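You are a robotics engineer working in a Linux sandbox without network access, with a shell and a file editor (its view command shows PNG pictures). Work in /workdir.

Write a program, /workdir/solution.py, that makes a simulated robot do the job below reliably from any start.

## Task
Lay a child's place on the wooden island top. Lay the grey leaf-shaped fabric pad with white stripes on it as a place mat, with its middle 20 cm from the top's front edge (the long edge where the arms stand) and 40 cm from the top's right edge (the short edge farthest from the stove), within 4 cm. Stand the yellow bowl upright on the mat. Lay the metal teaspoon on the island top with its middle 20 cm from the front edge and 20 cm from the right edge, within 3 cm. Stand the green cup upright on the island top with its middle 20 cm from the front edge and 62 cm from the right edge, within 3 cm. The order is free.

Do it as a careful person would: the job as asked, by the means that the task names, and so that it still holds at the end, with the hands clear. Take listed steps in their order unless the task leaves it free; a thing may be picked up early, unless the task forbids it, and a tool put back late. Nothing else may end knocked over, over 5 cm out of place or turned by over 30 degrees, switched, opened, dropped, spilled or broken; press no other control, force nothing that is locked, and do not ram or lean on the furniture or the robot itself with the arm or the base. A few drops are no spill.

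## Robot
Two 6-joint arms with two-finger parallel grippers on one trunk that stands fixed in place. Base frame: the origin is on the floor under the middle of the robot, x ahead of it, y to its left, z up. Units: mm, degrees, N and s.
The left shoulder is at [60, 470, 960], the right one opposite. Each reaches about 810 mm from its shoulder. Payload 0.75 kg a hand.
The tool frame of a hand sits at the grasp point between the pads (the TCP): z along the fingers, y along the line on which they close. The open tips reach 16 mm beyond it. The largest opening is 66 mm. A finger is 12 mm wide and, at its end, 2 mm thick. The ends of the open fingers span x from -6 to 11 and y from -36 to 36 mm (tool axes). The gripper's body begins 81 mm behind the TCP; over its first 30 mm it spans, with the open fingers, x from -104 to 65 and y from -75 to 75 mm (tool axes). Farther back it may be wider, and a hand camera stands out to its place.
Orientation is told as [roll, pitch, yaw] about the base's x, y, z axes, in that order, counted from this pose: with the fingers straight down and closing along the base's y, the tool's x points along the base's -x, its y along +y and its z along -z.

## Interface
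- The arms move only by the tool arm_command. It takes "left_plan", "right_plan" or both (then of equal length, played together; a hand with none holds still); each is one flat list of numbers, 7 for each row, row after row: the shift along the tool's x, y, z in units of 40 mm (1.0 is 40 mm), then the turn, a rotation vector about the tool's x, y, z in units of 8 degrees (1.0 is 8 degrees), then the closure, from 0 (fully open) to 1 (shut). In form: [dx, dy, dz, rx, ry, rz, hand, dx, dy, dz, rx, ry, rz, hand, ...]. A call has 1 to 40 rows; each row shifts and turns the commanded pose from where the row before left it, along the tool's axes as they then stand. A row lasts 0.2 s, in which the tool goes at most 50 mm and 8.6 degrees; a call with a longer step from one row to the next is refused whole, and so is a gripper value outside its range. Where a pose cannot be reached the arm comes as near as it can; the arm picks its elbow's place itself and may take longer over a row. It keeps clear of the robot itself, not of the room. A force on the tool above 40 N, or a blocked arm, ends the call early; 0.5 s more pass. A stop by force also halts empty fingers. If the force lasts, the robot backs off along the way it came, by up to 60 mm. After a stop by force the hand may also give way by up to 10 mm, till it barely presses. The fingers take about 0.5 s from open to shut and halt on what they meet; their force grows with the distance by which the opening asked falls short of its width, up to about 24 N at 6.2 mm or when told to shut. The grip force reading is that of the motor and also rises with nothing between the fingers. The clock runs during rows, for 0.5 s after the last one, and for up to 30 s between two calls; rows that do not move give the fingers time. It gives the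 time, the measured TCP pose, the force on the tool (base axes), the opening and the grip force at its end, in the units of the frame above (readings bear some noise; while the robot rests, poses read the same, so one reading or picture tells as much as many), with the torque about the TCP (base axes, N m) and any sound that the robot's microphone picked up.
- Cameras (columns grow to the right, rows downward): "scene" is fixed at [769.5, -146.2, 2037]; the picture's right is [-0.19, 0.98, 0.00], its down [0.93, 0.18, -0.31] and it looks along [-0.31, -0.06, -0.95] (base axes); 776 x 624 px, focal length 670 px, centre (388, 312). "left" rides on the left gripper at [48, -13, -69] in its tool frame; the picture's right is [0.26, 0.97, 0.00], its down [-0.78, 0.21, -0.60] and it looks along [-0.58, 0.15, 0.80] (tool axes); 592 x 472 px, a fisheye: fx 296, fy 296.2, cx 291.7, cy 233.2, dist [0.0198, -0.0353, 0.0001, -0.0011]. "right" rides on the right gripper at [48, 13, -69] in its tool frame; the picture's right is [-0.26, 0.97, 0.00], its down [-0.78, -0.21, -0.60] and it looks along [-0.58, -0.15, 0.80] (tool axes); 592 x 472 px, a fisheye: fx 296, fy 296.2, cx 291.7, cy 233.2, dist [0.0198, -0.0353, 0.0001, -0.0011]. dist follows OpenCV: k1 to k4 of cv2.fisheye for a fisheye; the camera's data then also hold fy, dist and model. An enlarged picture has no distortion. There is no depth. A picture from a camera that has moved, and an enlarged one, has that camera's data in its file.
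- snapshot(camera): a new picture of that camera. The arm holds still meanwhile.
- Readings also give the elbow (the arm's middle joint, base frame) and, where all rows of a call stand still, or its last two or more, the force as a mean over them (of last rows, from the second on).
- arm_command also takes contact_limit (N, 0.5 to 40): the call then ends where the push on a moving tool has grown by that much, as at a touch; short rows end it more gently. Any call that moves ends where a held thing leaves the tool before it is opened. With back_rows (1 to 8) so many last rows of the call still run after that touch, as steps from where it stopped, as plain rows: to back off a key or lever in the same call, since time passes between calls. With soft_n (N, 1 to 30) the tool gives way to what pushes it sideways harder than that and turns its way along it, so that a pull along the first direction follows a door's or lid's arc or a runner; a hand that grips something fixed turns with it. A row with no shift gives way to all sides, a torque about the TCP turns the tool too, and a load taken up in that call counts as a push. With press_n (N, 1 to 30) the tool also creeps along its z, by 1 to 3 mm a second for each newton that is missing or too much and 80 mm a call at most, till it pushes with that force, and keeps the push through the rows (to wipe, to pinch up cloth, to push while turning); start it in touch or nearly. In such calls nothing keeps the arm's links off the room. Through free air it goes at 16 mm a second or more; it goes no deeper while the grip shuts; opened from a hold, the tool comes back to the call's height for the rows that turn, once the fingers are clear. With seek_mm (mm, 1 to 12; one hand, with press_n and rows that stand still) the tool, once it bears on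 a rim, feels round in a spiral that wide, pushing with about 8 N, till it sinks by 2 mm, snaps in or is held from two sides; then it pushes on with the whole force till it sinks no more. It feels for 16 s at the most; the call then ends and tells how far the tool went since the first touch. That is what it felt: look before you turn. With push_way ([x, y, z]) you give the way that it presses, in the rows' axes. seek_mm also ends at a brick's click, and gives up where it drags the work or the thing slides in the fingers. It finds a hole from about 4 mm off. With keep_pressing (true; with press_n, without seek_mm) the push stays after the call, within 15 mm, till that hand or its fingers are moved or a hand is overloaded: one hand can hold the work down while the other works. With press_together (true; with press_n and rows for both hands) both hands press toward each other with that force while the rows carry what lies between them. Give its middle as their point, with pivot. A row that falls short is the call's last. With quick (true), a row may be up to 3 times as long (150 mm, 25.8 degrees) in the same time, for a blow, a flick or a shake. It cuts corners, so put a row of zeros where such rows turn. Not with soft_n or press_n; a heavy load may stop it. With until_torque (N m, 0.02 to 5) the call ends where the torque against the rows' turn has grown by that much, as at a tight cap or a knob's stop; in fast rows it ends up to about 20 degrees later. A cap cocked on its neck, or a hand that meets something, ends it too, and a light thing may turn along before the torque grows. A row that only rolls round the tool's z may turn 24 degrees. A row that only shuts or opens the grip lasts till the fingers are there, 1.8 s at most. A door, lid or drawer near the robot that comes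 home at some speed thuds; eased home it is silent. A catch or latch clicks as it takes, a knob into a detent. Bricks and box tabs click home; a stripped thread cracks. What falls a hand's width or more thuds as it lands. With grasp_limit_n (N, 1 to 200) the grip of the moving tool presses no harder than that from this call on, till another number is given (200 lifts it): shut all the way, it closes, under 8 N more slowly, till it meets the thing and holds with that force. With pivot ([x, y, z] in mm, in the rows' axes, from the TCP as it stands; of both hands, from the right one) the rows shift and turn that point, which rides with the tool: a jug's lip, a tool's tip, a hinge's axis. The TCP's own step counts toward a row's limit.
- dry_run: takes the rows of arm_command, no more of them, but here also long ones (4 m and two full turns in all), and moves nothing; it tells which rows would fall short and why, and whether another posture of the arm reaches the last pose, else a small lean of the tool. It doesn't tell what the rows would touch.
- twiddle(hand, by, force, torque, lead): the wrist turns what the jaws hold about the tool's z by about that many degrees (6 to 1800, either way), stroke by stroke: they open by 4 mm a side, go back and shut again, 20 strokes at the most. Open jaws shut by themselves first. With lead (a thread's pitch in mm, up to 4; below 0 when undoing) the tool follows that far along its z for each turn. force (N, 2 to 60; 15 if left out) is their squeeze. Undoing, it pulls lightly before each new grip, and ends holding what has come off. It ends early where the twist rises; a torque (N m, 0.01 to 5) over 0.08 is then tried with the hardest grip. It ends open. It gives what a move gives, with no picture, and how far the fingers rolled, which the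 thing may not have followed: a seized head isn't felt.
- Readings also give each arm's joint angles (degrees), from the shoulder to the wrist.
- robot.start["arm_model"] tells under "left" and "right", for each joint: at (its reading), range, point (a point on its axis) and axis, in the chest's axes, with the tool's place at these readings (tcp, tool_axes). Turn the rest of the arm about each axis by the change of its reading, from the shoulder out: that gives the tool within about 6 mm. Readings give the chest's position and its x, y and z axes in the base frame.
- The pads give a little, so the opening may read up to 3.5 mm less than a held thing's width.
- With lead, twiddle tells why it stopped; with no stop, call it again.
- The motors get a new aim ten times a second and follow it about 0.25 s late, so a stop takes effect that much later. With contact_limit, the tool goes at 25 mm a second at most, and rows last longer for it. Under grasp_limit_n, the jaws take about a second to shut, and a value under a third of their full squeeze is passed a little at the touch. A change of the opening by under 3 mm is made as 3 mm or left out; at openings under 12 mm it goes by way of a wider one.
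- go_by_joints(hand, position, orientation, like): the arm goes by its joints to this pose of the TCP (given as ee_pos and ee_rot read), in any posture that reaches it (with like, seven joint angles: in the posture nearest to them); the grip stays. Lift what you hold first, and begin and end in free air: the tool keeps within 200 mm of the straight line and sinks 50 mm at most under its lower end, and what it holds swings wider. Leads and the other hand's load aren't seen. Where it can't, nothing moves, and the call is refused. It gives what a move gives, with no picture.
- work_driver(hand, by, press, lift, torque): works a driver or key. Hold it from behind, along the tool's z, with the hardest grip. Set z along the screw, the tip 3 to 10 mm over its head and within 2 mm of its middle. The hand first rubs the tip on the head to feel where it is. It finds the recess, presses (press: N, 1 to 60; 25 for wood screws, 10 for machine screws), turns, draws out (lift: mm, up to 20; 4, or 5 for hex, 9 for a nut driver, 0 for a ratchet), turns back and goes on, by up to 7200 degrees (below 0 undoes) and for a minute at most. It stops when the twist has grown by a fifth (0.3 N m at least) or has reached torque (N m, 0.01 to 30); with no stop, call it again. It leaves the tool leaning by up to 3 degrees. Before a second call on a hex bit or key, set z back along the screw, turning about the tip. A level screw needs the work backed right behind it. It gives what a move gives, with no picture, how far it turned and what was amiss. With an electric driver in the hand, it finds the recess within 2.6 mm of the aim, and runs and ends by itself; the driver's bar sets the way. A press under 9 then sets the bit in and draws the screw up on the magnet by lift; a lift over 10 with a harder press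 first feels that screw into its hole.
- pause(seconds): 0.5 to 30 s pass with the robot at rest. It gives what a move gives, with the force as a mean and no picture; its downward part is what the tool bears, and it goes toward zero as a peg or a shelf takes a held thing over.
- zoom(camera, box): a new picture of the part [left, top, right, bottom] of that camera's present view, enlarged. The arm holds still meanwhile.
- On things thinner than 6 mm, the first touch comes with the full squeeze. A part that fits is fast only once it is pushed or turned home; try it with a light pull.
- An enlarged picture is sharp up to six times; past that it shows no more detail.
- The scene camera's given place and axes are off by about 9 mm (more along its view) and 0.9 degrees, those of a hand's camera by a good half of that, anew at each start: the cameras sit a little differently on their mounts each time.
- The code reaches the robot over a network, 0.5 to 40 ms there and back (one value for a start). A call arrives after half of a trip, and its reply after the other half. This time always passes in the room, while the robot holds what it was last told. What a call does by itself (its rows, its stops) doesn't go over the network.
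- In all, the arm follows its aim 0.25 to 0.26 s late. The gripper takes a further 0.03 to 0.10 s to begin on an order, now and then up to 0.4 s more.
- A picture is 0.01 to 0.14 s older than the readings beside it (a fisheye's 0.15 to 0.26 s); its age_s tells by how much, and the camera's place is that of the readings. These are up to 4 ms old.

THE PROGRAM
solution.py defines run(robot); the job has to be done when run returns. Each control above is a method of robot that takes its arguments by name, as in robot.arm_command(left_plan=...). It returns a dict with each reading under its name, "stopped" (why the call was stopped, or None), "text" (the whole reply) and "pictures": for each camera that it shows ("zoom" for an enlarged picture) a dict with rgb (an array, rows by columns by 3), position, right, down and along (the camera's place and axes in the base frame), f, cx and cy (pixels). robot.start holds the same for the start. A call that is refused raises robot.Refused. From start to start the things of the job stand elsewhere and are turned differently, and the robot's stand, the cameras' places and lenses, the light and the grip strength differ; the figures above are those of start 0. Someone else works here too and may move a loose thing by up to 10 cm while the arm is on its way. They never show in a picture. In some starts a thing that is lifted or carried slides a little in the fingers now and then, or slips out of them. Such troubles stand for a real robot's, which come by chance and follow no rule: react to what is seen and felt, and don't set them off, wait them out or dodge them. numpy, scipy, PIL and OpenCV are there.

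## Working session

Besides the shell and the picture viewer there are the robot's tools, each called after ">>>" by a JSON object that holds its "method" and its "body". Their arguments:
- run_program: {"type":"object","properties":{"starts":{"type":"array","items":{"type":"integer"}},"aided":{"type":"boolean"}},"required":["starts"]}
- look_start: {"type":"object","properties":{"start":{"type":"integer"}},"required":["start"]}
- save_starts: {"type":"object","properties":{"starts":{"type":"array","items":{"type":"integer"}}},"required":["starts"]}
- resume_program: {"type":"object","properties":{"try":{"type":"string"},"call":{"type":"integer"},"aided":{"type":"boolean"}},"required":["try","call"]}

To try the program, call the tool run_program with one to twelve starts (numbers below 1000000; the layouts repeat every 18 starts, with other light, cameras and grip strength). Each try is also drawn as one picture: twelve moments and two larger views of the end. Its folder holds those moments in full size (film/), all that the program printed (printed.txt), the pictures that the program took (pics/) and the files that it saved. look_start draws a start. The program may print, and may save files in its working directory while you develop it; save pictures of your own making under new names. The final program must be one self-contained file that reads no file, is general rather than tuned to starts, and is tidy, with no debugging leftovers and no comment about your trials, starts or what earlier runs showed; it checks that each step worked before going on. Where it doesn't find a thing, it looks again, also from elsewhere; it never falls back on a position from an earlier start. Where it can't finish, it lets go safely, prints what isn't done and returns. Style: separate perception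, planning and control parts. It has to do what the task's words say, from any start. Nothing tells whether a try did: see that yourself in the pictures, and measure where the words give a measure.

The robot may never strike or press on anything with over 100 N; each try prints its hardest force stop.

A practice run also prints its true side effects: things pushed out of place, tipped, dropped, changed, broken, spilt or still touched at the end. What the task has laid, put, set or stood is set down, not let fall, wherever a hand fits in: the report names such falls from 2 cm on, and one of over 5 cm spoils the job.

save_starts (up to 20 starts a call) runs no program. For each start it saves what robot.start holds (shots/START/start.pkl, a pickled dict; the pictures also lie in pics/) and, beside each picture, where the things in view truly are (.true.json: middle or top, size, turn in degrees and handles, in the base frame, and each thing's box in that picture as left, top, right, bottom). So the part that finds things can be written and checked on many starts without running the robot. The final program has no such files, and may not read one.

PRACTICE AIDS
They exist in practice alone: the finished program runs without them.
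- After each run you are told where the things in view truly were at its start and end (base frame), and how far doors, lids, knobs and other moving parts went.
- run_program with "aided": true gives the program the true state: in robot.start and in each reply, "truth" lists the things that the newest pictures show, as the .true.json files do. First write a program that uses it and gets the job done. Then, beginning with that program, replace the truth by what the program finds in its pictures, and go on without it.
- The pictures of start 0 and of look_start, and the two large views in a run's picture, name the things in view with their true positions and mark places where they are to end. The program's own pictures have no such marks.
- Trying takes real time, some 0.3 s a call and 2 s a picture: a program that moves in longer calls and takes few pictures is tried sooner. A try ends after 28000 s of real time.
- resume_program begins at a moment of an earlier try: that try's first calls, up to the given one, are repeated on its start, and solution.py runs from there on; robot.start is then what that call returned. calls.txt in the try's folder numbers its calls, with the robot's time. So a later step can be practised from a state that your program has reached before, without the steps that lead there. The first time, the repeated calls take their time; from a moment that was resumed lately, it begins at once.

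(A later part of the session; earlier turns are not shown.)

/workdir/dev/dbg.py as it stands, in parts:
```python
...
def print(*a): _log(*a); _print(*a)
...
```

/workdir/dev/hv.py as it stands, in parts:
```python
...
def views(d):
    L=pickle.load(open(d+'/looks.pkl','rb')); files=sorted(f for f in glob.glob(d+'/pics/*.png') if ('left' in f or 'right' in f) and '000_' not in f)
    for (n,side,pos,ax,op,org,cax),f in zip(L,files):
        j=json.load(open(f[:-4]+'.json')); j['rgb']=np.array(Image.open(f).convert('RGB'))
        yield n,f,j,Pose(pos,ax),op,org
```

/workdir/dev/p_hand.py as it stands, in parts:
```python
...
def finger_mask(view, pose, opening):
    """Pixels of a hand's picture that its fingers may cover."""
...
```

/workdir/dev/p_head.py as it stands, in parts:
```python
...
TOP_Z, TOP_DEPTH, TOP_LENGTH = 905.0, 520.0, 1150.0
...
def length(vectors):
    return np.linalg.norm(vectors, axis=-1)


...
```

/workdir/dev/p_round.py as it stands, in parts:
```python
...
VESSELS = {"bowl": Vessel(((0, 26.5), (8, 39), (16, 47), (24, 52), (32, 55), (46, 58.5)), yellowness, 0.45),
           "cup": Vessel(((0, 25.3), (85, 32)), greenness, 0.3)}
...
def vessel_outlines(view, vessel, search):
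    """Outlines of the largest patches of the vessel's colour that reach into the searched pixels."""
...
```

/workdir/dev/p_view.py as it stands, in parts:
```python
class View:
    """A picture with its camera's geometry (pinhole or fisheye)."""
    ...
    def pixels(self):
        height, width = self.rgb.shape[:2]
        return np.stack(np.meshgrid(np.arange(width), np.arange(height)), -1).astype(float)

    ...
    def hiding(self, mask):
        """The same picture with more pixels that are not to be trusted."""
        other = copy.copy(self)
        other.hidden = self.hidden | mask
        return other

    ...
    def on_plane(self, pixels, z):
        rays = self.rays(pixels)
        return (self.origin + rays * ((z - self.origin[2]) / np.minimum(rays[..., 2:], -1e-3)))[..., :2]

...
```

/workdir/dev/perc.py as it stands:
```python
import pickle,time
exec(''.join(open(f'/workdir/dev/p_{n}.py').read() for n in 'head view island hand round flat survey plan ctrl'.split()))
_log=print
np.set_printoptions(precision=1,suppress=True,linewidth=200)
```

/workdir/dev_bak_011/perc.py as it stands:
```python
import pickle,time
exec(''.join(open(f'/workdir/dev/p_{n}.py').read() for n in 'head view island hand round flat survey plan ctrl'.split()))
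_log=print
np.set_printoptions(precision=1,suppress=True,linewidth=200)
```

```bash
cd /workdir && python3 dev/summ.py -h runs/013_start*; sed -n '/MOVE spoon/,$p' runs/013_start21/log.txt | grep -v "lag\|rise\|park" | head -60 | cut -c1-200
```

```text
== runs/013_start18
  @3 mat/r (-16,9|.67) (-16,2|.47)
  @16 cup/l (5,10|.00) [cup MOVED [83 17  0] @20 d167->150] (-2,5|.75) !Starting over with the cup: the cup isn't where it was.
  @24 cup/l (0,9|.00) (1,7|.92) (1,7|.88) h13t2d2 h22t3d0 h17t3d1 !TEST drop cup !Starting over with the cup: test drop.
  @48 cup/l (3,8|.00) (2,6|.96) (2,5|.88) h20t7d2 h19t7d0 h19t7d0 h13t8d0 h18t7d0 h21t6d0 h23t7d1
  @84 spoon/r (-3,12|.81) (-2,8|.82) (-3,7|.78) !TEST drop spoon !Starting over with the spoon: test drop.
  @107 spoon/r (-3,11|.74) (-1,8|.78) (-2,7|.76)
  @137 bowl/l (4,14|.00) (4,9|.88) (3,8|.79) h11t1d2 h21t2d2 h21t3d1 h17t3d0 h16t3d0 h16t3d0 h15t3d0
  @172 bowl/r (-7,6|.00) (-3,3|.92) (-2,1|.83) h30t2d0 h21t2d1 h29t2d2 h35t2d1 !TEST drop bowl !Starting over with the bowl: test drop.
  @198 bowl/r (-5,7|.00) (-0,3|.88) (0,1|.83) h21t2d0 h22t2d0 h23t3d1 h30t3d2 h32t3d2 h37t3d0 h48t2d0
  end: bowl on mat [-8  4 32] tilts {'mat': '89', 'bowl': '6', 'spoon': '13', 'cup': '0'}
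== runs/013_start21
  @3 mat/r (-17,-14|.51) (-23,-14|.28)
  @16 bowl/l (1,-9|.92) [bowl MOVED [ 67 -34   0] @20 d200->154] (3,-6|.75) !Starting over with the bowl: the bowl isn't where it was.
  @24 bowl/l (-2,-10|.79) (-2,-5|.96) (-2,-4|.88) h24t1d1 h40t1d0 h35t2d1 h35t2d1 h34t2d1 !TEST drop bowl !Starting over with the bowl: test drop.
  @52 bowl/r (7,-6|.83) (3,-4|.71) (3,-2|.62) h31t4d0 h16t3d0 h34t3d0 h47t3d0 h44t3d0 h44t3d0 h45t3d0
  @89 bowl/r (6,-2|.00) (2,0|.88) (1,2|.83) h27t6d0 h22t5d0 h26t5d2 h33t5d0 h29t3d0 h29t4d4 h34t4d3
  @125 cup/l (5,-13|.00) (3,-10|.92) (2,-9|.83) h14t2d0 h19t1d0 h19t1d0 h17t1d0 h15t1d0 h17t1d0 !TEST drop cup !Starting over with the cup: test drop.
  @155 cup/l (4,-12|.96) (3,-9|.92) (2,-7|.83) h18t1d0 h18t1d0 h18t1d0 h18t1d0 h19t1d0 h17t1d0 h17t1d0
  @190 spoon/r (6,-8|.60) (190,178|.70) !Starting over with the spoon: the spoon isn't where it was.
  @198 spoon/r (6,-7|.61) (187,174|.71) !Starting over with the spoon: the spoon isn't where it was.
  @206 spoon/r (5,-8|.60) (187,174|.72) !Starting over with the spoon: the spoon isn't where it was.
  @214 spoon/r (5,-7|.60) (189,174|.72) !Starting over with the spoon: the spoon isn't where it was.
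  @222 spoon/r (6,-8|.61) (185,177|.70) !Starting over with the spoon: the spoon isn't where it was.
  @230 spoon/r (5,-7|.60) (188,174|.72) !Starting over with the spoon: the spoon isn't where it was.
  @238 spoon/r (6,-7|.61) (187,177|.71) !Starting over with the spoon: the spoon isn't where it was.
  @246 spoon/r (6,-7|.60) (187,174|.71) !Starting over with the spoon: the spoon isn't where it was. !Not done: the spoon is 217 mm from its goal.
  end: bowl on mat [-10   7  31] tilts {'mat': '89', 'bowl': '6', 'spoon': '0', 'cup': '0'}
== runs/013_start22
  @3 mat/r (-28,2|.54) (-24,-9|.38)
  @16 bowl/l (12,-3|.00) [bowl MOVED [67  4  0] @20 d198->163] (2,1|.79) !Starting over with the bowl: the bowl isn't where it was.
  @24 bowl/l (11,6|.96) (7,3|.83) (7,2|.79) h24t6d0 h26t6d0 h33t6d1 h34t5d2 !TEST drop bowl !Starting over with the bowl: test drop.
  @50 bowl/l (12,-3|.00) (6,-5|.92) (4,-5|.83) h22t6d1 h38t6d1 h38t6d1 h35t6d1 h34t6d1 h35t7d1 h35t7d1
  @85 cup/l (7,3|.00) (4,1|.92) (4,1|.83) h13t3d0 h20t3d0 h16t3d0 !TEST drop cup !Starting over with the cup: test drop.
  @109 cup/l (8,2|.00) (5,1|.92) (4,0|.83) h14t3d0 h22t4d0 h18t3d0 h17t4d0 h19t3d0 h17t3d0 h18t3d0
  @144 spoon/r (-13,5|.75) (-7,3|.75) (-6,4|.72) !TEST drop spoon !Starting over with the spoon: test drop.
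  @167 spoon/r (-14,4|.63) (-10,-1|.66) (-9,-8|.60)
  end: bowl on mat [-12  -7  31] tilts {'mat': '92', 'bowl': '7', 'spoon': '176', 'cup': '0'}
== runs/013_start23
  @3 mat/r (-8,4|.61) (-6,2|.37)
  @16 mat/r (-7,10|.57) (-0,6|.28)
  @29 cup/l (12,-2|.00) (7,-4|.90) (5,-6|.78) h12t2d0 h23t3d0 h17t2d0 !TEST drop cup !Starting over with the cup: test drop.
  @53 cup/l (13,-2|.00) (6,-6|.96) (6,-6|.82) h13t3d1 h22t2d0 h16t2d0 h15t2d1 h17t2d0 h16t2d0 h16t2d2
  @88 spoon/r (6,9|.76) (1,7|.73) [spoon MOVED [ 12 -51   0] @94 d65->70] (177,95|.62) !Starting over with the spoon: the spoon isn't where it was.
  @98 spoon/r (6,7|.74) (1,6|.68) (1,6|.66) !TEST drop spoon !Starting over with the spoon: test drop.
  @121 spoon/r (7,6|.75) (2,6|.73) (2,7|.64)
  @151 bowl/l (8,-7|.54) (-4,-12|.84) (0,-6|.51) h10t3d0 h18t2d6 h26t2d20 h35t2d8 h23t2d8 h23t2d8 h23t2d12
  @187 bowl/r (-2,10|.74) (-4,7|.62) (-5,7|.54) h16t2d1 h8t3d1 h18t3d1 h30t3d0 h35t3d1 !TEST drop bowl !Starting over with the bowl: test drop.
  @215 bowl/l (12,-10|.64) (4,-4|.61) (3,-5|.67) h32t5d1 h22t4d3 h36t4d2 h36t4d3 h38t4d5 h41t4d6 h42t4d6
  @252 bowl/r (-2,11|.71) (-4,7|.62) (-5,7|.54) h17t2d2 h5t2d1 h22t2d1 h35t2d2 h37t2d1 h35t1d2 h44t1d0
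  end: bowl on mat [-20  -6  30] tilts {'mat': '88', 'bowl': '7', 'spoon': '18', 'cup': '0'}
== runs/013_start26
  @3 mat/r (-16,3|.59) (-14,-2|.41)
  @16 bowl/l (-1,12|.00) (1,9|.96) (2,8|.88) h28t2d3 h44t2d4 h41t2d4 h40t3d6 h44t4d0 h37t4d0 !TEST drop bowl !Starting over with the bowl: test drop.
  @46 bowl/l (-2,11|.00) (0,9|.92) (1,7|.88) h19t6d1 h30t7d3 h31t7d3 h27t7d4 h27t7d4 h27t7d3 h27t7d1
  @82 cup/l (-5,7|.00) (-3,6|.96) (-2,6|.83) h14t1d1 h21t0d1 h18t1d1 h17t1d0 !TEST drop cup !Starting over with the cup: test drop.
  @108 cup/l (-4,7|.00) (-3,6|.96) (-2,6|.83) h13t2d1 h23t1d1 h17t1d1 h16t1d1 h16t1d1 h16t1d1 h16t1d1
  @143 spoon/r (-1,7|.79) (-1,6|.75) (-1,5|.72) !TEST drop spoon !Starting over with the spoon: test drop.
  @167 spoon/r (-1,7|.82) (0,4|.79) (0,5|.73)
  end: bowl on mat [-5 -4 31] tilts {'mat': '92', 'bowl': '7', 'spoon': '0', 'cup': '0'}
== runs/013_start27
  @3 mat/r (-7,-11|.62) (-13,-11|.35)
  @16 bowl/l (10,13|.00) (4,4|.92) (2,0|.83) h24t2d0 h31t2d0 h47t4d0 h42t4d0 h40t5d0 !TEST drop bowl !Starting over with the bowl: test drop.
  @44 bowl/l (10,11|.00) (3,1|.92) (1,-2|.88) h20t3d3 h31t4d3 h47t5d3 h42t5d3 h40t5d3 h37t4d4 h38t4d3
  @79 cup/l (8,19|.00) (6,14|.92) (6,13|.88) h12t3d0 h19t3d0 h17t3d0 h16t3d0 h15t3d0 h16t3d0 !TEST drop cup !Starting over with the cup: test drop.
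  @109 cup/l (4,19|.00) [cup MOVED [ 9 52  0] @113 d158->86] (2,13|.92) !Starting over with the cup: the cup isn't where it was.
  @117 cup/l (6,19|.00) (5,14|.96) (4,12|.88) h15t1d1 h23t1d0 h18t1d1 h17t1d0 h17t1d1 h15t4d0 h16t4d0
  @152 spoon/r (15,-0|.74) (6,-1|.75) (4,-1|.74) !TEST drop spoon !Starting over with the spoon: test drop.
  @179 spoon/r (14,-3|.75) (7,-0|.75) (5,0|.71)
  end: bowl on mat [-19 -12  29] tilts {'mat': '88', 'bowl': '7', 'spoon': '5', 'cup': '0'}
== runs/013_start29
  @3 mat/r (-14,13|.62) (-14,6|.47)
  @16 bowl/r (-8,11|.95) (-4,5|.92) (-2,4|.88) h28t2d1 h18t2d3 h35t2d4 h38t3d6 h41t3d0 !TEST drop bowl !Starting over with the bowl: test drop.
  @44 bowl/r (-6,12|.91) (-2,7|.88) (-2,6|.88) h29t1d2 h27t1d2 h27t1d1 h32t1d1 h33t1d0 h32t1d0 h34t1d1
  @81 cup/l (-6,-11|.00) (-7,-8|.00) (-7,-7|.88) h17t7d0 h24t6d0 !TEST drop cup !Starting over with the cup: test drop.
  @103 cup/l (-8,-11|.00) (-8,-8|.96) (-8,-6|.88) h21t8d0 h26t8d1 h23t8d0 h20t8d0 h19t8d0 h18t8d0 h19t8d0
  @138 spoon/r (-1,18|.75) (-2,13|.70) (-2,13|.70) !TEST drop spoon !Starting over with the spoon: test drop.
  @160 spoon/r (-1,18|.72) (-2,14|.71) (-2,13|.70)
  end: bowl on mat [-29  -1  29] tilts {'mat': '87', 'bowl': '6', 'spoon': '18', 'cup': '0'}
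== runs/013_start30
  @3 mat/r (-7,-15|.59) (-12,-13|.38)
  @16 spoon/r (11,-3|.81) (5,-2|.76) (4,0|.69) !TEST drop spoon !Starting over with the spoon: test drop.
  @42 bowl/l (5,12|.00) (6,7|.96) (6,6|.88) h27t2d0 h31t2d0 h39t1d0 h43t2d0 h39t2d0 !TEST drop bowl !Starting over with the bowl: test drop.
  @70 bowl/r (10,-7|.92) (1,-4|.75) (0,-3|.70) h29t9d0 h18t8d0 h39t8d0 h56t8d0 h52t9d0 h53t9d0 h55t9d0
  @108 cup/l (-2,10|.00) (-0,8|.88) (-0,7|.83) h13t1d1 h20t0d0 h17t0d0 h17t0d0 h18t1d1 h16t1d0 !TEST drop cup !Starting over with the cup: test drop.
  @138 cup/l (-3,9|.00) (-2,8|.92) (-2,7|.83) h17t3d0 h21t3d0 h21t3d0 h17t3d0 h18t3d0 h18t3d0 h16t3d0
  @173 spoon/r (11,-6|.77) (7,-2|.77) (6,-2|.68)
  end: bowl on mat [-2 -8 31] tilts {'mat': '92', 'bowl': '7', 'spoon': '0', 'cup': '0'}
MOVE spoon right grasp [ 292.6 -394.8  921. ] z[  0.   0. -10.] release [ 452.9 -248.6  921. ] z[  0.   0. -10.] post [array([313.,  61., -74.]), array([127.,  71.,  29.])]
  .191 t253.5 r _follow2<travel<come_near<approach n12 [294.2, -398.6, 1098.9] [0.9, 1.4, 92.1] F[10.0, 4.6, 7.6] w66.0 g0.2 
  .192 right holder[467,-37,914]t89y90 bowl[457,-30,945]t6y-145 teaspoon[289,-389,912]t0y90 cup[452,171,948]t0y45
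  see spoon hand [ 294.6 -396.8  905. ] yaw88 lean[0. 0.] sup0.60
  .193 t256.8 r _follow2<come_near<approach n11 [291.7, -401.0, 982.1] [-0.4, 1.1, 92.3] F[-1.4, -0.4, 5.2] w66.0 g0.2 
  .194 right holder[467,-37,914]t89y90 bowl[457,-30,945]t6y-145 teaspoon[289,-389,912]t0y90 cup[452,171,948]t0y45
  see spoon hand [ 479.4 -211.3  905. ] yaw51 lean[0. 0.] sup0.70
Starting over with the spoon: the spoon isn't where it was.
  .198 scene holder[467,-37,914]t89y90 bowl[457,-30,945]t6y-145 teaspoon[289,-389,912]t0y90 cup[452,171,948]t0y45
  see mat scene [458.  -54.8 905. ] yaw0 lean[0. 0.] sup0.55
  see bowl scene [458.8 -36.5 923. ] yaw0 lean[-0. -0.] sup0.96
  see cup scene [451.4 165.3 905. ] yaw0 lean[0. 0.] sup1.00
  see spoon scene [ 292.6 -394.8  905. ] yaw92 lean[0. 0.] sup0.63
MOVE spoon right grasp [ 292.6 -394.8  921. ] z[  0.   0. -10.] release [ 452.9 -248.6  921. ] z[  0.   0. -10.] post [array([313.,  61., -74.]), array([127.,  71.,  29.])]
  .199 t268.1 r _follow2<travel<come_near<approach n12 [293.6, -389.7, 1097.7] [1.3, 2.2, 91.7] F[8.5, 5.8, 5.8] w66.0 g0.1 
  .200 right holder[467,-37,914]t89y90 bowl[457,-30,945]t6y-145 teaspoon[289,-389,912]t0y90 cup[452,171,948]t0y45
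  see spoon hand [ 294.6 -396.   905. ] yaw88 lean[0. 0.] sup0.61
  .201 t271.3 r _follow2<come_near<approach n11 [291.0, -397.5, 979.6] [0.1, 1.8, 91.7] F[0.4, 0.6, 6.8] w66.0 g0.2 
  .202 right holder[467,-37,914]t89y90 bowl[457,-30,945]t6y-145 teaspoon[289,-389,912]t0y90 cup[452,171,948]t0y45
  see spoon hand [ 476.3 -214.6  905. ] yaw50 lean[0. 0.] sup0.71
Starting over with the spoon: the spoon isn't where it was.
  .206 scene holder[467,-37,914]t89y90 bowl[457,-30,945]t6y-145 teaspoon[289,-389,912]t0y90 cup[452,171,948]t0y45
  see mat scene [457.8 -54.3 905. ] yaw0 lean[0. 0.] sup0.53
  see bowl scene [458.9 -36.7 923. ] yaw0 lean[-0. -0.] sup0.96
  see cup scene [451.4 165.4 905. ] yaw0 lean[0. 0.] sup1.00
  see spoon scene [ 292.6 -394.8  905. ] yaw92 lean[0. 0.] sup0.63
MOVE spoon right grasp [ 292.6 -394.8  921. ] z[  0.   0. -10.] release [ 452.9 -248.6  921. ] z[  0.   0. -10.] post [array([313.,  61., -74.]), array([127.,  71.,  29.])]
  .207 t282.6 r _follow2<travel<come_near<approach n12 [296.7, -391.1, 1096.7] [1.5, 2.3, 91.8] F[12.1, 4.9, 7.6] w66.0 g0.1 
  .208 right holder[467,-37,914]t89y90 bowl[457,-30,945]t6y-145 teaspoon[289,-389,912]t0y90 cup[452,171,948]t0y45
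  see spoon hand [ 294.3 -397.2  905. ] yaw89 lean[0. 0.] sup0.60
  .209 t285.8 r _follow2<come_near<approach n11 [292.7, -395.8, 979.3] [0.2, 1.8, 92.0] F[0.6, 0.4, 6.1] w66.0 g0.1 
  .210 right holder[467,-37,914]t89y90 bowl[457,-30,945]t6y-145 teaspoon[289,-389,912]t0y90 cup[452,171,948]t0y45
  see spoon hand [ 476.3 -214.6  905. ] yaw50 lean[0. 0.] sup0.72
Starting over with the spoon: the spoon isn't where it was.
  .214 scene holder[467,-37,914]t89y90 bowl[457,-30,945]t6y-145 teaspoon[289,-389,912]t0y90 cup[452,171,948]t0y45
  see mat scene [457.8 -54.5 905. ] yaw0 lean[0. 0.] sup0.54
  see bowl scene [458.8 -36.4 923. ] yaw0 lean[-0. -0.] sup0.96
  see cup scene [451.4 165.3 905. ] yaw0 lean[0. 0.] sup1.00
  see spoon scene [ 292.6 -394.8  905. ] yaw92 lean[0. 0.] sup0.63
MOVE spoon right grasp [ 292.6 -394.8  921. ] z[  0.   0. -10.] release [ 452.9 -248.6  921. ] z[  0.   0. -10.] post [array([313.,  61., -74.]), array([127.,  71.,  29.])]
  .215 t297.1 r _follow2<travel<come_near<approach n12 [294.3, -392.2, 1097.3] [1.5, 2.3, 91.9] F[10.1, 5.0, 7.8] w66.0 g0.1 
  .216 right holder[467,-37,914]t89y90 bowl[457,-30,945]t6y-145 teaspoon[289,-389,912]t0y90 cup[452,171,948]t0y45
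  see spoon hand [ 293.8 -396.   905. ] yaw89 lean[0. 0.] sup0.60
  .217 t300.3 r _follow2<come_near<approach n11 [292.8, -396.9, 980.8] [0.2, 1.8, 91.8] F[-0.2, 0.4, 6.5] w66.0 g0.0 
  .218 right holder[467,-37,914]t89y90 bowl[457,-30,945]t6y-145 teaspoon[289,-389,912]t0y90 cup[452,171,948]t0y45
  see spoon hand [ 478.3 -214.6  905. ] yaw50 lean[0. 0.] sup0.72
Starting over with the spoon: the spoon isn't where it was.
  .222 scene holder[467,-37,914]t89y90 bowl[457,-30,945]t6y-145 teaspoon[289,-389,912]t0y90 cup[452,171,948]t0y45
  see mat scene [457.9 -54.6 905. ] yaw0 lean[0. 0.] sup0.54
  see bowl scene [459.  -36.7 923. ] yaw0 lean[-0. -0.] sup0.96
  see cup scene [451.5 165.4 905. ] yaw0 lean[0. 0.] sup1.00
  see spoon scene [ 292.6 -394.8  905. ] yaw92 lean[0. 0.] sup0.63
MOVE spoon right grasp [ 292.6 -394.8  921. ] z[  0.   0. -10.] release [ 452.9 -248.6  921. ] z[  0.   0. -10.] post [array([313.,  61., -74.]), array([127.,  71.,  29.])]
  .223 t311.5 r _follow2<travel<come_near<approach n12 [294.8, -390.5, 1097.4] [1.4, 2.2, 91.6] F[11.0, 5.2, 7.8] w66.0 g0.1 
  .224 right holder[467,-37,914]t89y90 bowl[457,-30,945]t6y-145 teaspoon[289,-389,912]t0y90 cup[452,171,948]t0y45
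  see spoon hand [ 294.6 -396.8  905. ] yaw88 lean[0. 0.] sup0.61
  .225 t314.6 r _follow2<come_near<approach n11 [290.2, -394.4, 981.1] [0.1, 1.7, 91.9] F[-0.1, 0.8, 6.3] w66.0 g0.1 
  .226 right holder[467,-37,914]t89y90 bowl[457,-30,945]t6y-145 teaspoon[289,-389,912]t0y90 cup[452,171,948]t0y45
  see spoon hand [ 473.7 -212.1  905. ] yaw51 lean[0. 0.] sup0.70
Starting over with the spoon: the spoon isn't where it was.
```

```bash
cd /workdir && awk '/MOVE bowl right/{f=1} /MOVE cup/{f=0} f' runs/013_start30/log.txt | cut -c1-190 | head -70; awk '/MOVE bowl right/{f=1} /MOVE cup/{f=0} f' runs/013_start21/log.txt | cut -c1-190 | grep -A2 "transport" | head -40
```

```text
MOVE bowl right grasp [427.4  21.5 944.3] z[ 3.6  3.7 -8.6] release [473.6 -97.  962.3] z[ 3.6  3.7 -8.6] post [array([70., 48., 46.]), array([119.,  43.,  28.])]
  .71 t119.8 r _follow2<travel<come_near<approach n15 [383.2, -18.9, 1087.3] [17.0, -24.1, 8.2] F[-10.3, -15.7, -7.0] w65.9 g0.2 
    lag [ -5.1   0.  -12.7] r 457 h 312
  .72 right holder[465,-42,914]t88y90 bowl[410,67,932]t7y63 teaspoon[409,-235,912]t13y21 cup[394,290,948]t0y-87
  see bowl hand [420.2  60.4 911.1] yaw0 lean[-6.5 -7.1] sup0.92
  .73 t122.6 r _follow2<come_near<approach n10 [402.9, 3.2, 984.3] [17.6, -24.6, 7.9] F[1.6, 2.7, 6.2] w65.9 g0.1 
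    lag [-4.6  2.3 -8.1] r 484 h 204
  .74 right holder[465,-42,914]t88y90 bowl[410,67,932]t7y63 teaspoon[409,-235,912]t13y21 cup[394,290,948]t0y-87
  see bowl hand [411.1  63.4 909.5] yaw0 lean[-7.1 -9.1] sup0.75
  .75 t123.9 r _follow2<steer<approach n3 [407.8, 2.9, 977.0] [17.4, -24.8, 7.9] F[0.6, 2.6, 5.0] w34.0 g0.0 
    lag [-3.5  1.6 -8.8] r 487 h 197
  .76 right holder[465,-42,914]t88y90 bowl[410,67,932]t7y63 teaspoon[409,-235,912]t13y21 cup[394,290,948]t0y-87
  see bowl hand [410.3  63.8 908.7] yaw0 lean[-6.7 -9.1] sup0.70
  .77 t126.0 r _follow2<steer<take n7 [410.3, 6.8, 956.4] [16.8, -24.3, 8.4] F[-10.7, -15.4, -1.6] w34.0 g0.1 
    lag [ -6.6  -2.1 -13.7] r 496 h 182
  .78 t127.7 r _follow2<steer<take n6 [420.0, 17.6, 949.3] [17.1, -24.6, 8.1] F[-12.3, -18.0, -2.8] w34.0 g0.1 
    lag [ -5.1  -0.2 -13.7] r 508 h 175
  .79 t128.7 r grip<take n1 [419.7, 17.9, 948.3] [17.1, -24.2, 8.1] F[-13.9, -17.7, -0.6] w4.4 g33.3 
  .80 t129.4 r grip<take n1 [419.7, 17.9, 948.3] [17.1, -24.2, 8.1] F[-12.1, -17.7, -0.5] w4.4 g32.7 
  .81 right holder[465,-42,914]t89y90 bowl[414,68,946]t9y58 teaspoon[409,-235,912]t13y21 cup[394,290,948]t0y-87
  .82 t131.7 r _follow2<transport n8 [420.0, 16.9, 960.5] [16.4, -23.5, 8.4] F[-8.5, -10.4, -6.8] w4.4 g33.3 
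    lag [ -5.1  -0.9 -25.8] r 508 h 198
  .83 right holder[465,-42,914]t89y90 bowl[414,67,957]t9y58 teaspoon[409,-235,912]t13y21 cup[394,290,948]t0y-87
HELD bowl [404.   67.2 916.7] droop 0.0 4.4
  .84 t132.8 r _follow2<transport n2 [419.8, 10.1, 949.8] [15.5, -22.7, 8.7] F[14.5, 21.8, -0.4] w4.4 g32.6 
    lag [ -3.7   2.1 -36.5] r 499 h 198
  .85 right holder[465,-42,914]t89y90 bowl[414,60,946]t8y58 teaspoon[409,-235,912]t13y21 cup[394,290,948]t0y-87
HELD bowl [403.4  59.7 905.4] droop 0.0 4.4
  .86 t134.7 r _follow2<transport n6 [423.1, -1.3, 970.4] [15.3, -22.4, 8.8] F[0.8, 1.6, -8.9] w4.4 g33.0 
    lag [ -4.3   0.6 -41.1] r 494 h 223
  .87 right holder[465,-42,914]t89y90 bowl[416,49,967]t8y58 teaspoon[409,-235,912]t13y21 cup[394,290,948]t0y-87
HELD bowl [406.4  48.1 925.9] droop 0.0 4.4
  .88 t136.6 r _follow2<transport n6 [432.4, -19.1, 986.6] [15.7, -22.7, 8.7] F[15.3, 19.3, 2.6] w4.4 g33.3 
    lag [ -2.7   2.5 -33.7] r 483 h 232
  .89 right holder[465,-42,914]t89y90 bowl[426,31,984]t8y59 teaspoon[409,-235,912]t13y21 cup[394,290,948]t0y-87
HELD bowl [415.9  30.6 942.3] droop 0.0 4.4
  .90 t138.5 r _follow2<transport n6 [438.6, -39.7, 982.5] [15.8, -22.6, 8.6] F[13.5, 17.4, 1.3] w4.4 g33.1 
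    lag [ -4.2   1.7 -33.5] r 473 h 228
  .91 right holder[465,-42,914]t89y90 bowl[432,11,980]t9y58 teaspoon[409,-235,912]t13y21 cup[394,290,948]t0y-87
HELD bowl [422.   10.1 938.3] droop 0.0 4.4
  .92 t140.6 r _follow2<transport n7 [450.5, -68.2, 983.2] [16.0, -22.5, 8.5] F[15.3, 16.3, 1.8] w4.4 g32.6 
    lag [ -3.8   2.8 -31.9] r 459 h 227
  .93 right holder[465,-42,914]t89y90 bowl[444,-17,981]t9y58 teaspoon[409,-235,912]t13y21 cup[394,290,948]t0y-87
HELD bowl [433.9 -18.3 939.2] droop 0.0 4.4
  .94 t142.7 r _follow2<transport n7 [463.0, -97.9, 984.8] [16.2, -22.6, 8.5] F[15.3, 14.9, 0.9] w4.4 g32.9 
    lag [ -2.9   2.7 -28.8] r 447 h 225
  .95 right holder[465,-42,914]t89y90 bowl[457,-47,983]t9y58 teaspoon[409,-235,912]t13y21 cup[394,290,948]t0y-87
HELD bowl [446.4 -47.9 941. ] droop 0.0 4.4
  .96 t144.8 r _follow2<steer<transport n7 [466.3, -100.9, 979.1] [16.6, -23.1, 8.3] F[9.7, 10.8, 2.1] w4.4 g33.1 
    lag [ -2.5   2.5 -22. ] r 447 h 213
  .97 t146.8 r _follow2<touch_down<let_go n7 [466.3, -101.2, 967.6] [17.2, -24.0, 8.0] F[5.5, 4.5, 4.8] w4.4 g33.4 
    lag [-2.5  2.2 10. ] r 447 h 169
  .98 t148.3 r _follow2<touch_down<let_go n5 [465.9, -101.5, 959.2] [17.6, -24.4, 8.0] F[1.0, 1.8, 5.8] w4.4 g33.0 
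    lag [-2.9  1.9 10. ] r 447 h 161
  .99 t149.8 r _follow2<touch_down<let_go n5 [465.9, -101.9, 951.7] [17.6, -24.4, 7.9] F[1.1, 2.2, 6.2] w4.4 g33.3 
    lag [-2.9  1.5 10. ] r 447 h 153
  .100 t151.4 r _follow2<touch_down<let_go n5 [466.5, -101.3, 948.2] [17.8, -24.6, 7.8] F[1.5, 1.9, 8.7] w4.4 g32.9 
    lag [-2.3  2.1 10. ] r 447 h 150
  .101 t152.9 r _follow2<touch_down<let_go n5 [466.7, -101.2, 948.1] [18.0, -24.6, 7.7] F[-1.3, -0.8, 6.8] w4.4 g33.2 
    lag [-2.1  2.2 10. ] r 447 h 150
  .102 t154.1 r _follow2<let_go n3 [466.5, -101.3, 948.0] [17.9, -24.5, 7.7] F[-5.7, -4.3, 1.1] w4.4 g33.3 
    lag [-2.3  2.1  6.9] r 447 h 153
  .103 t155.0 r grip<let_go n1 [466.5, -101.7, 947.8] [17.8, -24.5, 7.8] F[-1.9, -3.1, 2.2] w34.4 g0.1 
  .104 t155.7 r grip<let_go n1 [466.5, -101.7, 947.8] [17.8, -24.5, 7.8] F[-1.8, -2.3, 0.4] w34.4 g0.0 
  .105 t157.7 r _follow2<rise<park n7 [447.1, -120.1, 979.2] [16.8, -23.2, 8.3] F[10.3, 10.3, -2.1] w34.4 g0.0 
    lag [ -1.8   3.9 -10. ] r 419 h 201
  .106 t159.6 r _follow2<rise<park n7 [430.3, -136.6, 1089.0] [16.5, -22.8, 8.5] F[1.2, 1.5, -7.3] w34.4 g0.1 
    lag [  0.6   7.2 -11. ] r 391 h 312
  .107 t163.1 r _follow2<travel<park n15 [140.8, -216.8, 1125.7] [-0.5, 1.9, 72.1] F[3.8, 10.4, 4.9] w65.9 g0.1 
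    lag [0.5 5.8 5.7] r 260 h 360
  .64 t104.9 r _follow2<transport n9 [429.0, 6.3, 968.8] [16.4, -23.8, 8.0] F[-7.9, -12.6, -6.6] w4.4 g29.1 
    lag [ -2.9  -8.1 -17. ] r 509 h 198
  .65 right holder[466,-38,914]t89y90 bowl[415,57,959]t4y-144 teaspoon[289,-389,912]t0y90 cup[487,259,948]t0y42
--
  .66 t106.6 r _follow2<transport n5 [427.4, -8.4, 954.8] [15.1, -22.9, 8.8] F[15.1, 19.5, 1.4] w4.4 g28.6 
    lag [ -3.8  -4.5 -31. ] r 494 h 198
  .67 right holder[466,-38,914]t89y90 bowl[413,42,944]t3y-144 teaspoon[289,-389,912]t0y90 cup[487,259,948]t0y42
--
  .68 t108.4 r _follow2<transport n6 [431.1, -18.2, 972.4] [15.0, -22.6, 8.9] F[0.1, 1.6, -9.1] w4.4 g29.3 
    lag [ -4.   -5.  -34.2] r 489 h 218
  .69 right holder[466,-38,914]t89y90 bowl[417,32,962]t3y-144 teaspoon[289,-389,912]t0y90 cup[487,259,948]t0y42
--
  .70 t110.3 r _follow2<transport n6 [440.3, -34.9, 985.5] [15.5, -22.9, 8.6] F[14.1, 18.3, 1.7] w4.2 g28.9 
    lag [ -2.4  -3.3 -27.8] r 480 h 225
  .71 right holder[466,-38,914]t89y90 bowl[426,15,975]t3y-144 teaspoon[289,-389,912]t0y90 cup[487,259,948]t0y42
--
  .72 t112.2 r _follow2<transport n6 [448.6, -54.1, 982.2] [15.5, -22.8, 8.7] F[15.0, 17.5, 1.1] w4.2 g29.2 
    lag [ -1.8  -4.  -27.4] r 471 h 221
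  .73 right holder[466,-38,914]t89y90 bowl[435,-4,972]t3y-144 teaspoon[289,-389,912]t0y90 cup[487,259,948]t0y42
--
  .74 t114.2 r _follow2<transport n7 [459.5, -81.8, 982.0] [15.7, -22.7, 8.6] F[15.6, 16.2, 1.0] w4.2 g29.6 
    lag [ -2.4  -4.  -26.5] r 460 h 220
  .75 right holder[466,-38,914]t89y90 bowl[445,-31,972]t3y-145 teaspoon[289,-389,912]t0y90 cup[487,259,948]t0y42
--
  .76 t116.3 r _follow2<transport n7 [472.2, -109.0, 982.4] [15.9, -22.7, 8.5] F[13.8, 12.3, 0.5] w4.2 g28.9 
    lag [ -1.2  -3.5 -25.1] r 449 h 219
  .77 right holder[466,-38,914]t89y90 bowl[458,-58,973]t3y-145 teaspoon[289,-389,912]t0y90 cup[487,259,948]t0y42
--
  .78 t118.2 r _follow2<steer<transport n6 [473.7, -107.4, 980.8] [16.4, -23.4, 8.3] F[10.8, 8.8, 1.6] w4.2 g29.2 
    lag [ -1.   -5.5 -16.1] r 453 h 209
  .79 t120.1 r _follow2<touch_down<let_go n7 [473.3, -107.9, 968.3] [16.9, -24.2, 8.0] F[5.8, 4.1, 5.3] w4.2 g28.9 
--
  .101 t152.6 r _follow2<transport n8 [416.2, -74.1, 977.1] [-16.1, 1.7, 105.3] F[-9.3, -13.2, -6.7] w1.8 g28.6 
    lag [-2.3 -6.8 -9.9] r 491 h 218
  .102 right holder[466,-38,914]t89y90 bowl[469,-58,955]t6y-144 teaspoon[289,-389,912]t0y90 cup[487,259,948]t0y42
--
  .103 t153.6 r _follow2<transport n2 [414.6, -76.0, 972.9] [-15.5, 2.1, 105.3] F[8.7, 11.9, 3.7] w1.8 g28.7 
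    lag [ -1.   -4.8 -14.1] r 486 h 218
  .104 right holder[466,-38,914]t89y90 bowl[467,-60,950]t5y-144 teaspoon[289,-389,912]t0y90 cup[487,259,948]t0y42
--
```

```bash
cd /workdir && cat > dev/t_mat.py <<'E'
import sys,re,numpy as np
for d in sys.argv[1:]:
    L=open(d+'/log.txt').read(); seq=[]; 
    for m in re.finditer(r'\.(\d+) (\w+) holder\[([^\]]*)\]t(\d+)y(\d+)',L):
        p=tuple(int(v) for v in m[3].split(',')[:2])
        if not seq or np.hypot(p[0]-seq[-1][1][0],p[1]-seq[-1][1][1])>2.5: seq.append((m[1],p,m[5]))
    x0,y0=seq[0][1]; gx=round((x0-40)/50)*50; gy=round((y0+160-10)/50)*50+10
    print(d[5:],[f'@{n}({p[0]-gx},{p[1]-gy})y{y}' for n,p,y in seq[1:]],re.findall(r'the mat is (\d+)',L))
E
python3 dev/t_mat.py runs/01[123]_*
```

```text
011_start10 ['@18(24,-13)y82'] ['13']
011_start11 ['@18(15,-1)y90'] ['9']
011_start12 ['@18(12,-3)y90'] ['6']
011_start13 ['@18(16,-5)y90'] ['5']
011_start14 ['@18(15,-3)y89'] ['3']
011_start4 ['@18(16,-3)y86'] ['10']
011_start7 ['@18(16,-2)y89'] ['3']
011_start9 ['@18(17,-11)y90'] ['8']
012_start10 ['@16(25,-4)y86'] ['12']
012_start14 ['@16(14,-1)y90'] ['2']
012_start15 ['@16(13,-5)y90'] ['3']
012_start16 ['@16(16,1)y89'] ['2']
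012_start17 ['@16(11,-4)y89'] ['4']
012_start7 ['@16(15,-1)y90'] ['2']
013_start18 ['@16(15,-7)y89'] ['5']
013_start21 ['@16(16,2)y90'] ['8']
013_start22 ['@16(16,1)y89'] ['4']
013_start23 ['@16(31,-2)y89', '@29(30,4)y88'] ['19']
013_start26 ['@16(28,0)y86', '@82(30,-2)y87'] ['13']
013_start27 ['@16(21,-4)y90'] ['11']
013_start29 ['@16(17,-3)y89'] ['7']
013_start30 ['@16(15,-2)y90'] ['3']
```

```bash
cd /workdir && awk '/MOVE mat/{f=1} /MOVE cup/{exit} f' runs/013_start23/log.txt | cut -c1-190 | grep -v "rise\|park" | head -70; awk '/MOVE mat/{f=1} /MOVE bowl/{exit} f' runs/013_start26/log.txt | cut -c1-190 | grep -v "rise\|park" | head -70
```

```text
MOVE mat right grasp [ 529.6 -208.   936.9] z[ 4.   3.  -8.7] release [503.  -46.5 936.9] z[ 4.   3.  -8.7] post [array([142.,  39., -14.]), array([71., 48., 11.])]
  .4 t15.0 r _follow2<travel<come_near<slide_mat n16 [483.0, -241.2, 1093.3] [-1.1, -28.9, 37.7] F[-15.2, -6.3, -8.5] w66.1 g0.0 
    lag [-2.7 -0.1 -6.7] r 385 h 313
  .5 right holder[541,-199,914]t89y90 bowl[378,164,928]t0y96 teaspoon[341,-272,912]t0y90 cup[403,292,948]t0y59
  see mat hand [ 533.4 -194.5  905. ] yaw0 lean[0. 0.] sup0.61
  .6 t17.5 r _follow2<come_near<slide_mat n10 [507.8, -227.0, 985.0] [-1.2, -29.7, 37.4] F[3.5, 1.6, 7.6] w66.1 g0.0 
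    lag [ 0.5 -2.1 -0.4] r 411 h 198
  .7 right holder[541,-199,914]t89y90 bowl[378,164,928]t0y96 teaspoon[341,-272,912]t0y90 cup[403,292,948]t0y59
  see mat hand [ 534.8 -197.4  905. ] yaw0 lean[0. 0.] sup0.37
  .8 t20.3 r _follow2<steer<slide_mat n11 [527.5, -210.8, 942.9] [-1.1, -29.3, 37.5] F[-15.9, -8.9, 2.7] w66.1 g0.1 
    lag [-1.6 -4.9 -2.3] r 439 h 158
  .9 t22.2 r _follow2<touch_down<slide_mat n7 [531.2, -207.9, 942.9] [-1.2, -30.5, 37.4] F[-2.6, -1.2, 8.6] w66.1 g0.0 
    lag [ 2.1 -2.  10. ] r 439 h 146
  .10 t23.7 r _follow2<touch_down<slide_mat n5 [531.2, -207.8, 942.9] [-1.2, -30.5, 37.4] F[1.0, -0.9, 10.1] w66.1 g0.1 
    lag [ 2.1 -1.9 10. ] r 439 h 146
  .11 t28.8 r _follow2<slide_mat n23 [514.5, -55.6, 944.3] [-1.5, -31.4, 36.7] F[-10.9, -18.5, 10.2] w65.2 g0.0 
    lag [ 12.  -11.2  10. ] r 515 h 147
  .12 t30.9 r _follow2<slide_mat n8 [502.8, -49.1, 949.5] [-1.4, -28.7, 37.4] F[-16.4, -17.2, -5.3] w66.1 g0.0 
    lag [  0.3  -4.7 -14.8] r 515 h 177
    lag [  3.    0.2 -29.2] r 487 h 226
    lag [  4.5   2.1 -33. ] r 460 h 313
    lag [  3.7   4.8 -10.2] r 260 h 360
  .16 scene holder[531,-42,914]t89y89 bowl[378,164,928]t0y96 teaspoon[341,-272,912]t0y90 cup[403,292,948]t0y59
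  see mat scene [526.9 -45.9 905. ] yaw0 lean[0. 0.] sup0.79
  see bowl scene [388.4 165.4 905. ] yaw0 lean[0. 0.] sup0.98
  see cup scene [412.6 295.2 905. ] yaw0 lean[-0.  0.] sup1.00
  see spoon scene [ 348.9 -269.3  905. ] yaw90 lean[0. 0.] sup0.72
MOVE mat right grasp [502.8 -68.4 936.9] z[ 3.7  3.4 -8.7] release [485.2 -64.2 936.9] z[ 3.7  3.4 -8.7] post [array([86., 46., -1.]), array([96., 44.,  1.])]
  .17 t43.5 r _follow2<travel<come_near<slide_mat n16 [459.6, -104.6, 1089.3] [-1.2, -28.2, 43.9] F[-15.2, -13.2, -9.4] w66.1 g0.1 
    lag [ -2.9   1.2 -10.7] r 443 h 313
  .18 right holder[531,-42,914]t89y89 bowl[378,164,928]t0y96 teaspoon[341,-272,912]t0y90 cup[403,292,948]t0y59
  see mat hand [523.8 -31.9 905. ] yaw0 lean[0. 0.] sup0.57
  .19 t46.0 r _follow2<come_near<slide_mat n10 [481.1, -86.5, 980.6] [-1.3, -29.2, 43.9] F[3.9, 2.7, 6.5] w66.1 g0.0 
    lag [-1.2  1.  -4.8] r 470 h 198
  .20 right holder[531,-42,914]t89y89 bowl[378,164,928]t0y96 teaspoon[341,-272,912]t0y90 cup[403,292,948]t0y59
  see mat hand [530.5 -35.6 905. ] yaw0 lean[0. 0.] sup0.28
  .21 t48.6 r _follow2<steer<slide_mat n10 [500.0, -71.9, 941.7] [-1.3, -28.6, 43.9] F[-16.1, -14.1, 1.1] w66.1 g0.0 
    lag [-4.  -2.6 -7.9] r 498 h 163
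  .22 t50.5 r _follow2<touch_down<slide_mat n7 [503.6, -68.4, 941.4] [-1.2, -30.1, 43.8] F[-1.6, -0.1, 9.8] w66.1 g0.1 
    lag [-0.4  0.9 10. ] r 498 h 144
  .23 t52.0 r _follow2<touch_down<slide_mat n5 [503.6, -68.4, 941.4] [-1.1, -30.1, 43.7] F[0.7, 0.9, 9.4] w65.9 g0.1 
    lag [-0.4  0.9 10. ] r 498 h 144
  .24 t53.9 r _follow2<slide_mat n7 [495.9, -69.5, 941.3] [-1.2, -30.2, 42.6] F[17.0, 11.5, 10.1] w65.2 g0.0 
    lag [ 9.5 -4.3 10. ] r 488 h 144
  .25 t56.0 r _follow2<slide_mat n8 [485.0, -68.9, 948.6] [-1.4, -27.2, 43.8] F[-5.0, -4.9, -6.9] w66.1 g0.1 
    lag [ -1.4  -3.7 -12.7] r 488 h 174
    lag [  2.4   1.3 -12.6] r 460 h 223
    lag [  1.9   3.  -17.1] r 433 h 313
    lag [2.  4.2 3.8] r 260 h 360
  .29 scene holder[530,-36,914]t89y88 bowl[378,164,928]t0y96 teaspoon[341,-272,912]t0y90 cup[403,292,948]t0y59
  see mat scene [526.6 -39.7 905. ] yaw0 lean[0. 0.] sup0.78
  see bowl scene [388.4 165.3 905. ] yaw0 lean[0. 0.] sup0.98
  see cup scene [412.6 295.3 905. ] yaw0 lean[-0.  0.] sup1.00
  see spoon scene [ 348.9 -270.1  905. ] yaw90 lean[0. 0.] sup0.72
MOVE mat right grasp [ 466.2 -174.1  936.9] z[ 3.6  3.5 -8.7] release [442.9 -11.1 936.9] z[ 3.6  3.5 -8.7] post [array([175.,  36., -15.]), array([85., 46., 10.])]
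  .4 t14.3 r _follow2<travel<come_near<slide_mat n14 [422.8, -212.5, 1094.7] [-0.9, -28.9, 44.3] F[-11.8, -5.6, -4.5] w65.9 g0.0 
    lag [-3.6 -0.4 -5.3] r 350 h 313
  .5 right holder[490,-150,914]t89y90 bowl[386,217,928]t0y170 teaspoon[313,-318,912]t0y90 cup[351,343,948]t0y52
  see mat hand [ 473.8 -146.9  905. ] yaw0 lean[0. 0.] sup0.59
  .6 t16.9 r _follow2<come_near<slide_mat n10 [446.8, -196.3, 985.0] [-1.1, -29.5, 44.2] F[-0.3, 0.1, 5.2] w65.9 g0.0 
    lag [ 0.9 -2.8 -0.4] r 376 h 198
  .7 right holder[490,-150,914]t89y90 bowl[386,217,928]t0y170 teaspoon[313,-318,912]t0y90 cup[351,343,948]t0y52
  see mat hand [ 475.6 -152.   905. ] yaw0 lean[0. 0.] sup0.41
  .8 t19.6 r _follow2<steer<slide_mat n11 [463.8, -175.9, 940.9] [-1.0, -29.0, 44.3] F[-11.6, -9.7, 2.4] w65.9 g0.0 
    lag [-1.5 -4.6 -4.3] r 405 h 158
  .9 t21.6 r _follow2<touch_down<slide_mat n7 [467.7, -173.1, 940.7] [-1.0, -30.3, 44.1] F[-3.6, -2.8, 7.8] w65.9 g0.0 
    lag [ 2.4 -1.8 10. ] r 405 h 144
  .10 t23.1 r _follow2<touch_down<slide_mat n5 [467.7, -173.0, 940.7] [-1.0, -30.3, 44.1] F[-1.5, -2.6, 9.9] w65.9 g0.0 
    lag [ 2.4 -1.7 10. ] r 405 h 144
  .11 t28.1 r _follow2<slide_mat n23 [452.3, -15.6, 940.9] [-1.1, -31.1, 43.6] F[-8.6, -16.9, 8.4] w65.1 g0.0 
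    lag [10.2 -7.3 10. ] r 500 h 144
  .12 t30.3 r _follow2<slide_mat n8 [443.9, -12.5, 947.6] [-1.4, -28.6, 44.0] F[-7.2, -10.6, -2.9] w65.9 g0.0 
    lag [  1.8  -4.2 -13.3] r 500 h 174
    lag [  4.6   0.8 -27. ] r 472 h 222
    lag [  4.7   2.6 -28.8] r 446 h 313
    lag [ 2.6  5.4 -7.8] r 260 h 360
  .16 scene holder[478,10,914]t89y86 bowl[386,217,928]t0y170 teaspoon[313,-318,912]t0y90 cup[351,343,948]t0y52
  see mat scene [475.6   7.1 905. ] yaw0 lean[0. 0.] sup0.74
  see bowl scene [399.3 216.9 905. ] yaw0 lean[ 0. -0.] sup1.00
  see cup scene [362.6 343.3 905. ] yaw0 lean[-0.   0.1] sup1.00
  see spoon scene [ 333.  -315.4  905. ] yaw91 lean[0. 0.] sup0.77
```

```bash
cd /workdir && cat dev/hv.py; ls runs/013_start23/pics | head -80 | tr '\n' ' '; grep -n "bowl hand" -B1 runs/013_start23/log.txt | grep "^[0-9]*-" | awk '{print $2,$3}' | tr '\n' ' '
```

```text
"""hand views of a run, with the program's camera correction"""
import pickle,json,glob,numpy as np,sys
from PIL import Image
exec(open('/workdir/dev/perc.py').read())
def views(d):
    L=pickle.load(open(d+'/looks.pkl','rb')); files=sorted(f for f in glob.glob(d+'/pics/*.png') if ('left' in f or 'right' in f) and '000_' not in f)
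    for (n,side,pos,ax,op,org,cax),f in zip(L,files):
        j=json.load(open(f[:-4]+'.json')); j['rgb']=np.array(Image.open(f).convert('RGB'))
        yield n,f,j,Pose(pos,ax),op,org
000_left.json 000_left.png 000_right.json 000_right.png 000_scene.json 000_scene.png 004_scene.json 004_scene.png 007_right.json 007_right.png 009_right.json 009_right.png 021_scene.json 021_scene.png 024_right.json 024_right.png 026_right.json 026_right.png 038_scene.json 038_scene.png 041_left.json 041_left.png 043_left.json 043_left.png 045_left.json 045_left.png 051_left.json 051_left.png 054_left.json 054_left.png 056_left.json 056_left.png 058_left.json 058_left.png 067_scene.json 067_scene.png 070_left.json 070_left.png 072_left.json 072_left.png 074_left.json 074_left.png 080_left.json 080_left.png 083_left.json 083_left.png 085_left.json 085_left.png 087_left.json 087_left.png 089_left.json 089_left.png 092_left.json 092_left.png 094_left.json 094_left.png 096_left.json 096_left.png 108_scene.json 108_scene.png 110_right.json 110_right.png 113_right.json 113_right.png 115_right.json 115_right.png 120_scene.json 120_scene.png 122_right.json 122_right.png 125_right.json 125_right.png 127_right.json 127_right.png 146_scene.json 146_scene.png 148_right.json 148_right.png 150_right.json 150_right.png .153 left   .155 left   .157 left   .189 right   .191 right   .193 right   .217 left   .219 left   .221 left   .254 right   .256 right   .258 right 
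```

```bash
cd /workdir/dev && cat > /tmp/v23.py <<'E'
import sys; sys.path.insert(0,'/workdir/dev')
from hv import *
ims=[]
for n,f,j,pose,op,org in views('/workdir/runs/013_start23'):
    if n in (153,155,157,189,191,193):
        v=View(j); v.origin=org; v=v.hiding(finger_mask(v,pose,op))
        near=length(v.on_plane(v.pixels(),TOP_Z)-pose.position[:2])<260
        im=v.rgb.astype(np.uint8).copy()
        for o in vessel_outlines(v,VESSELS['bowl'],near)[:1]:
            for p in o.astype(int): im[p[1],p[0]]=(255,0,255)
        ims.append(im)
cv2.imwrite('/tmp/v.png',np.vstack([np.hstack(ims[:3]),np.hstack(ims[3:])])[...,::-1])
E
python3 /tmp/v23.py
```

```text
(no output)
```

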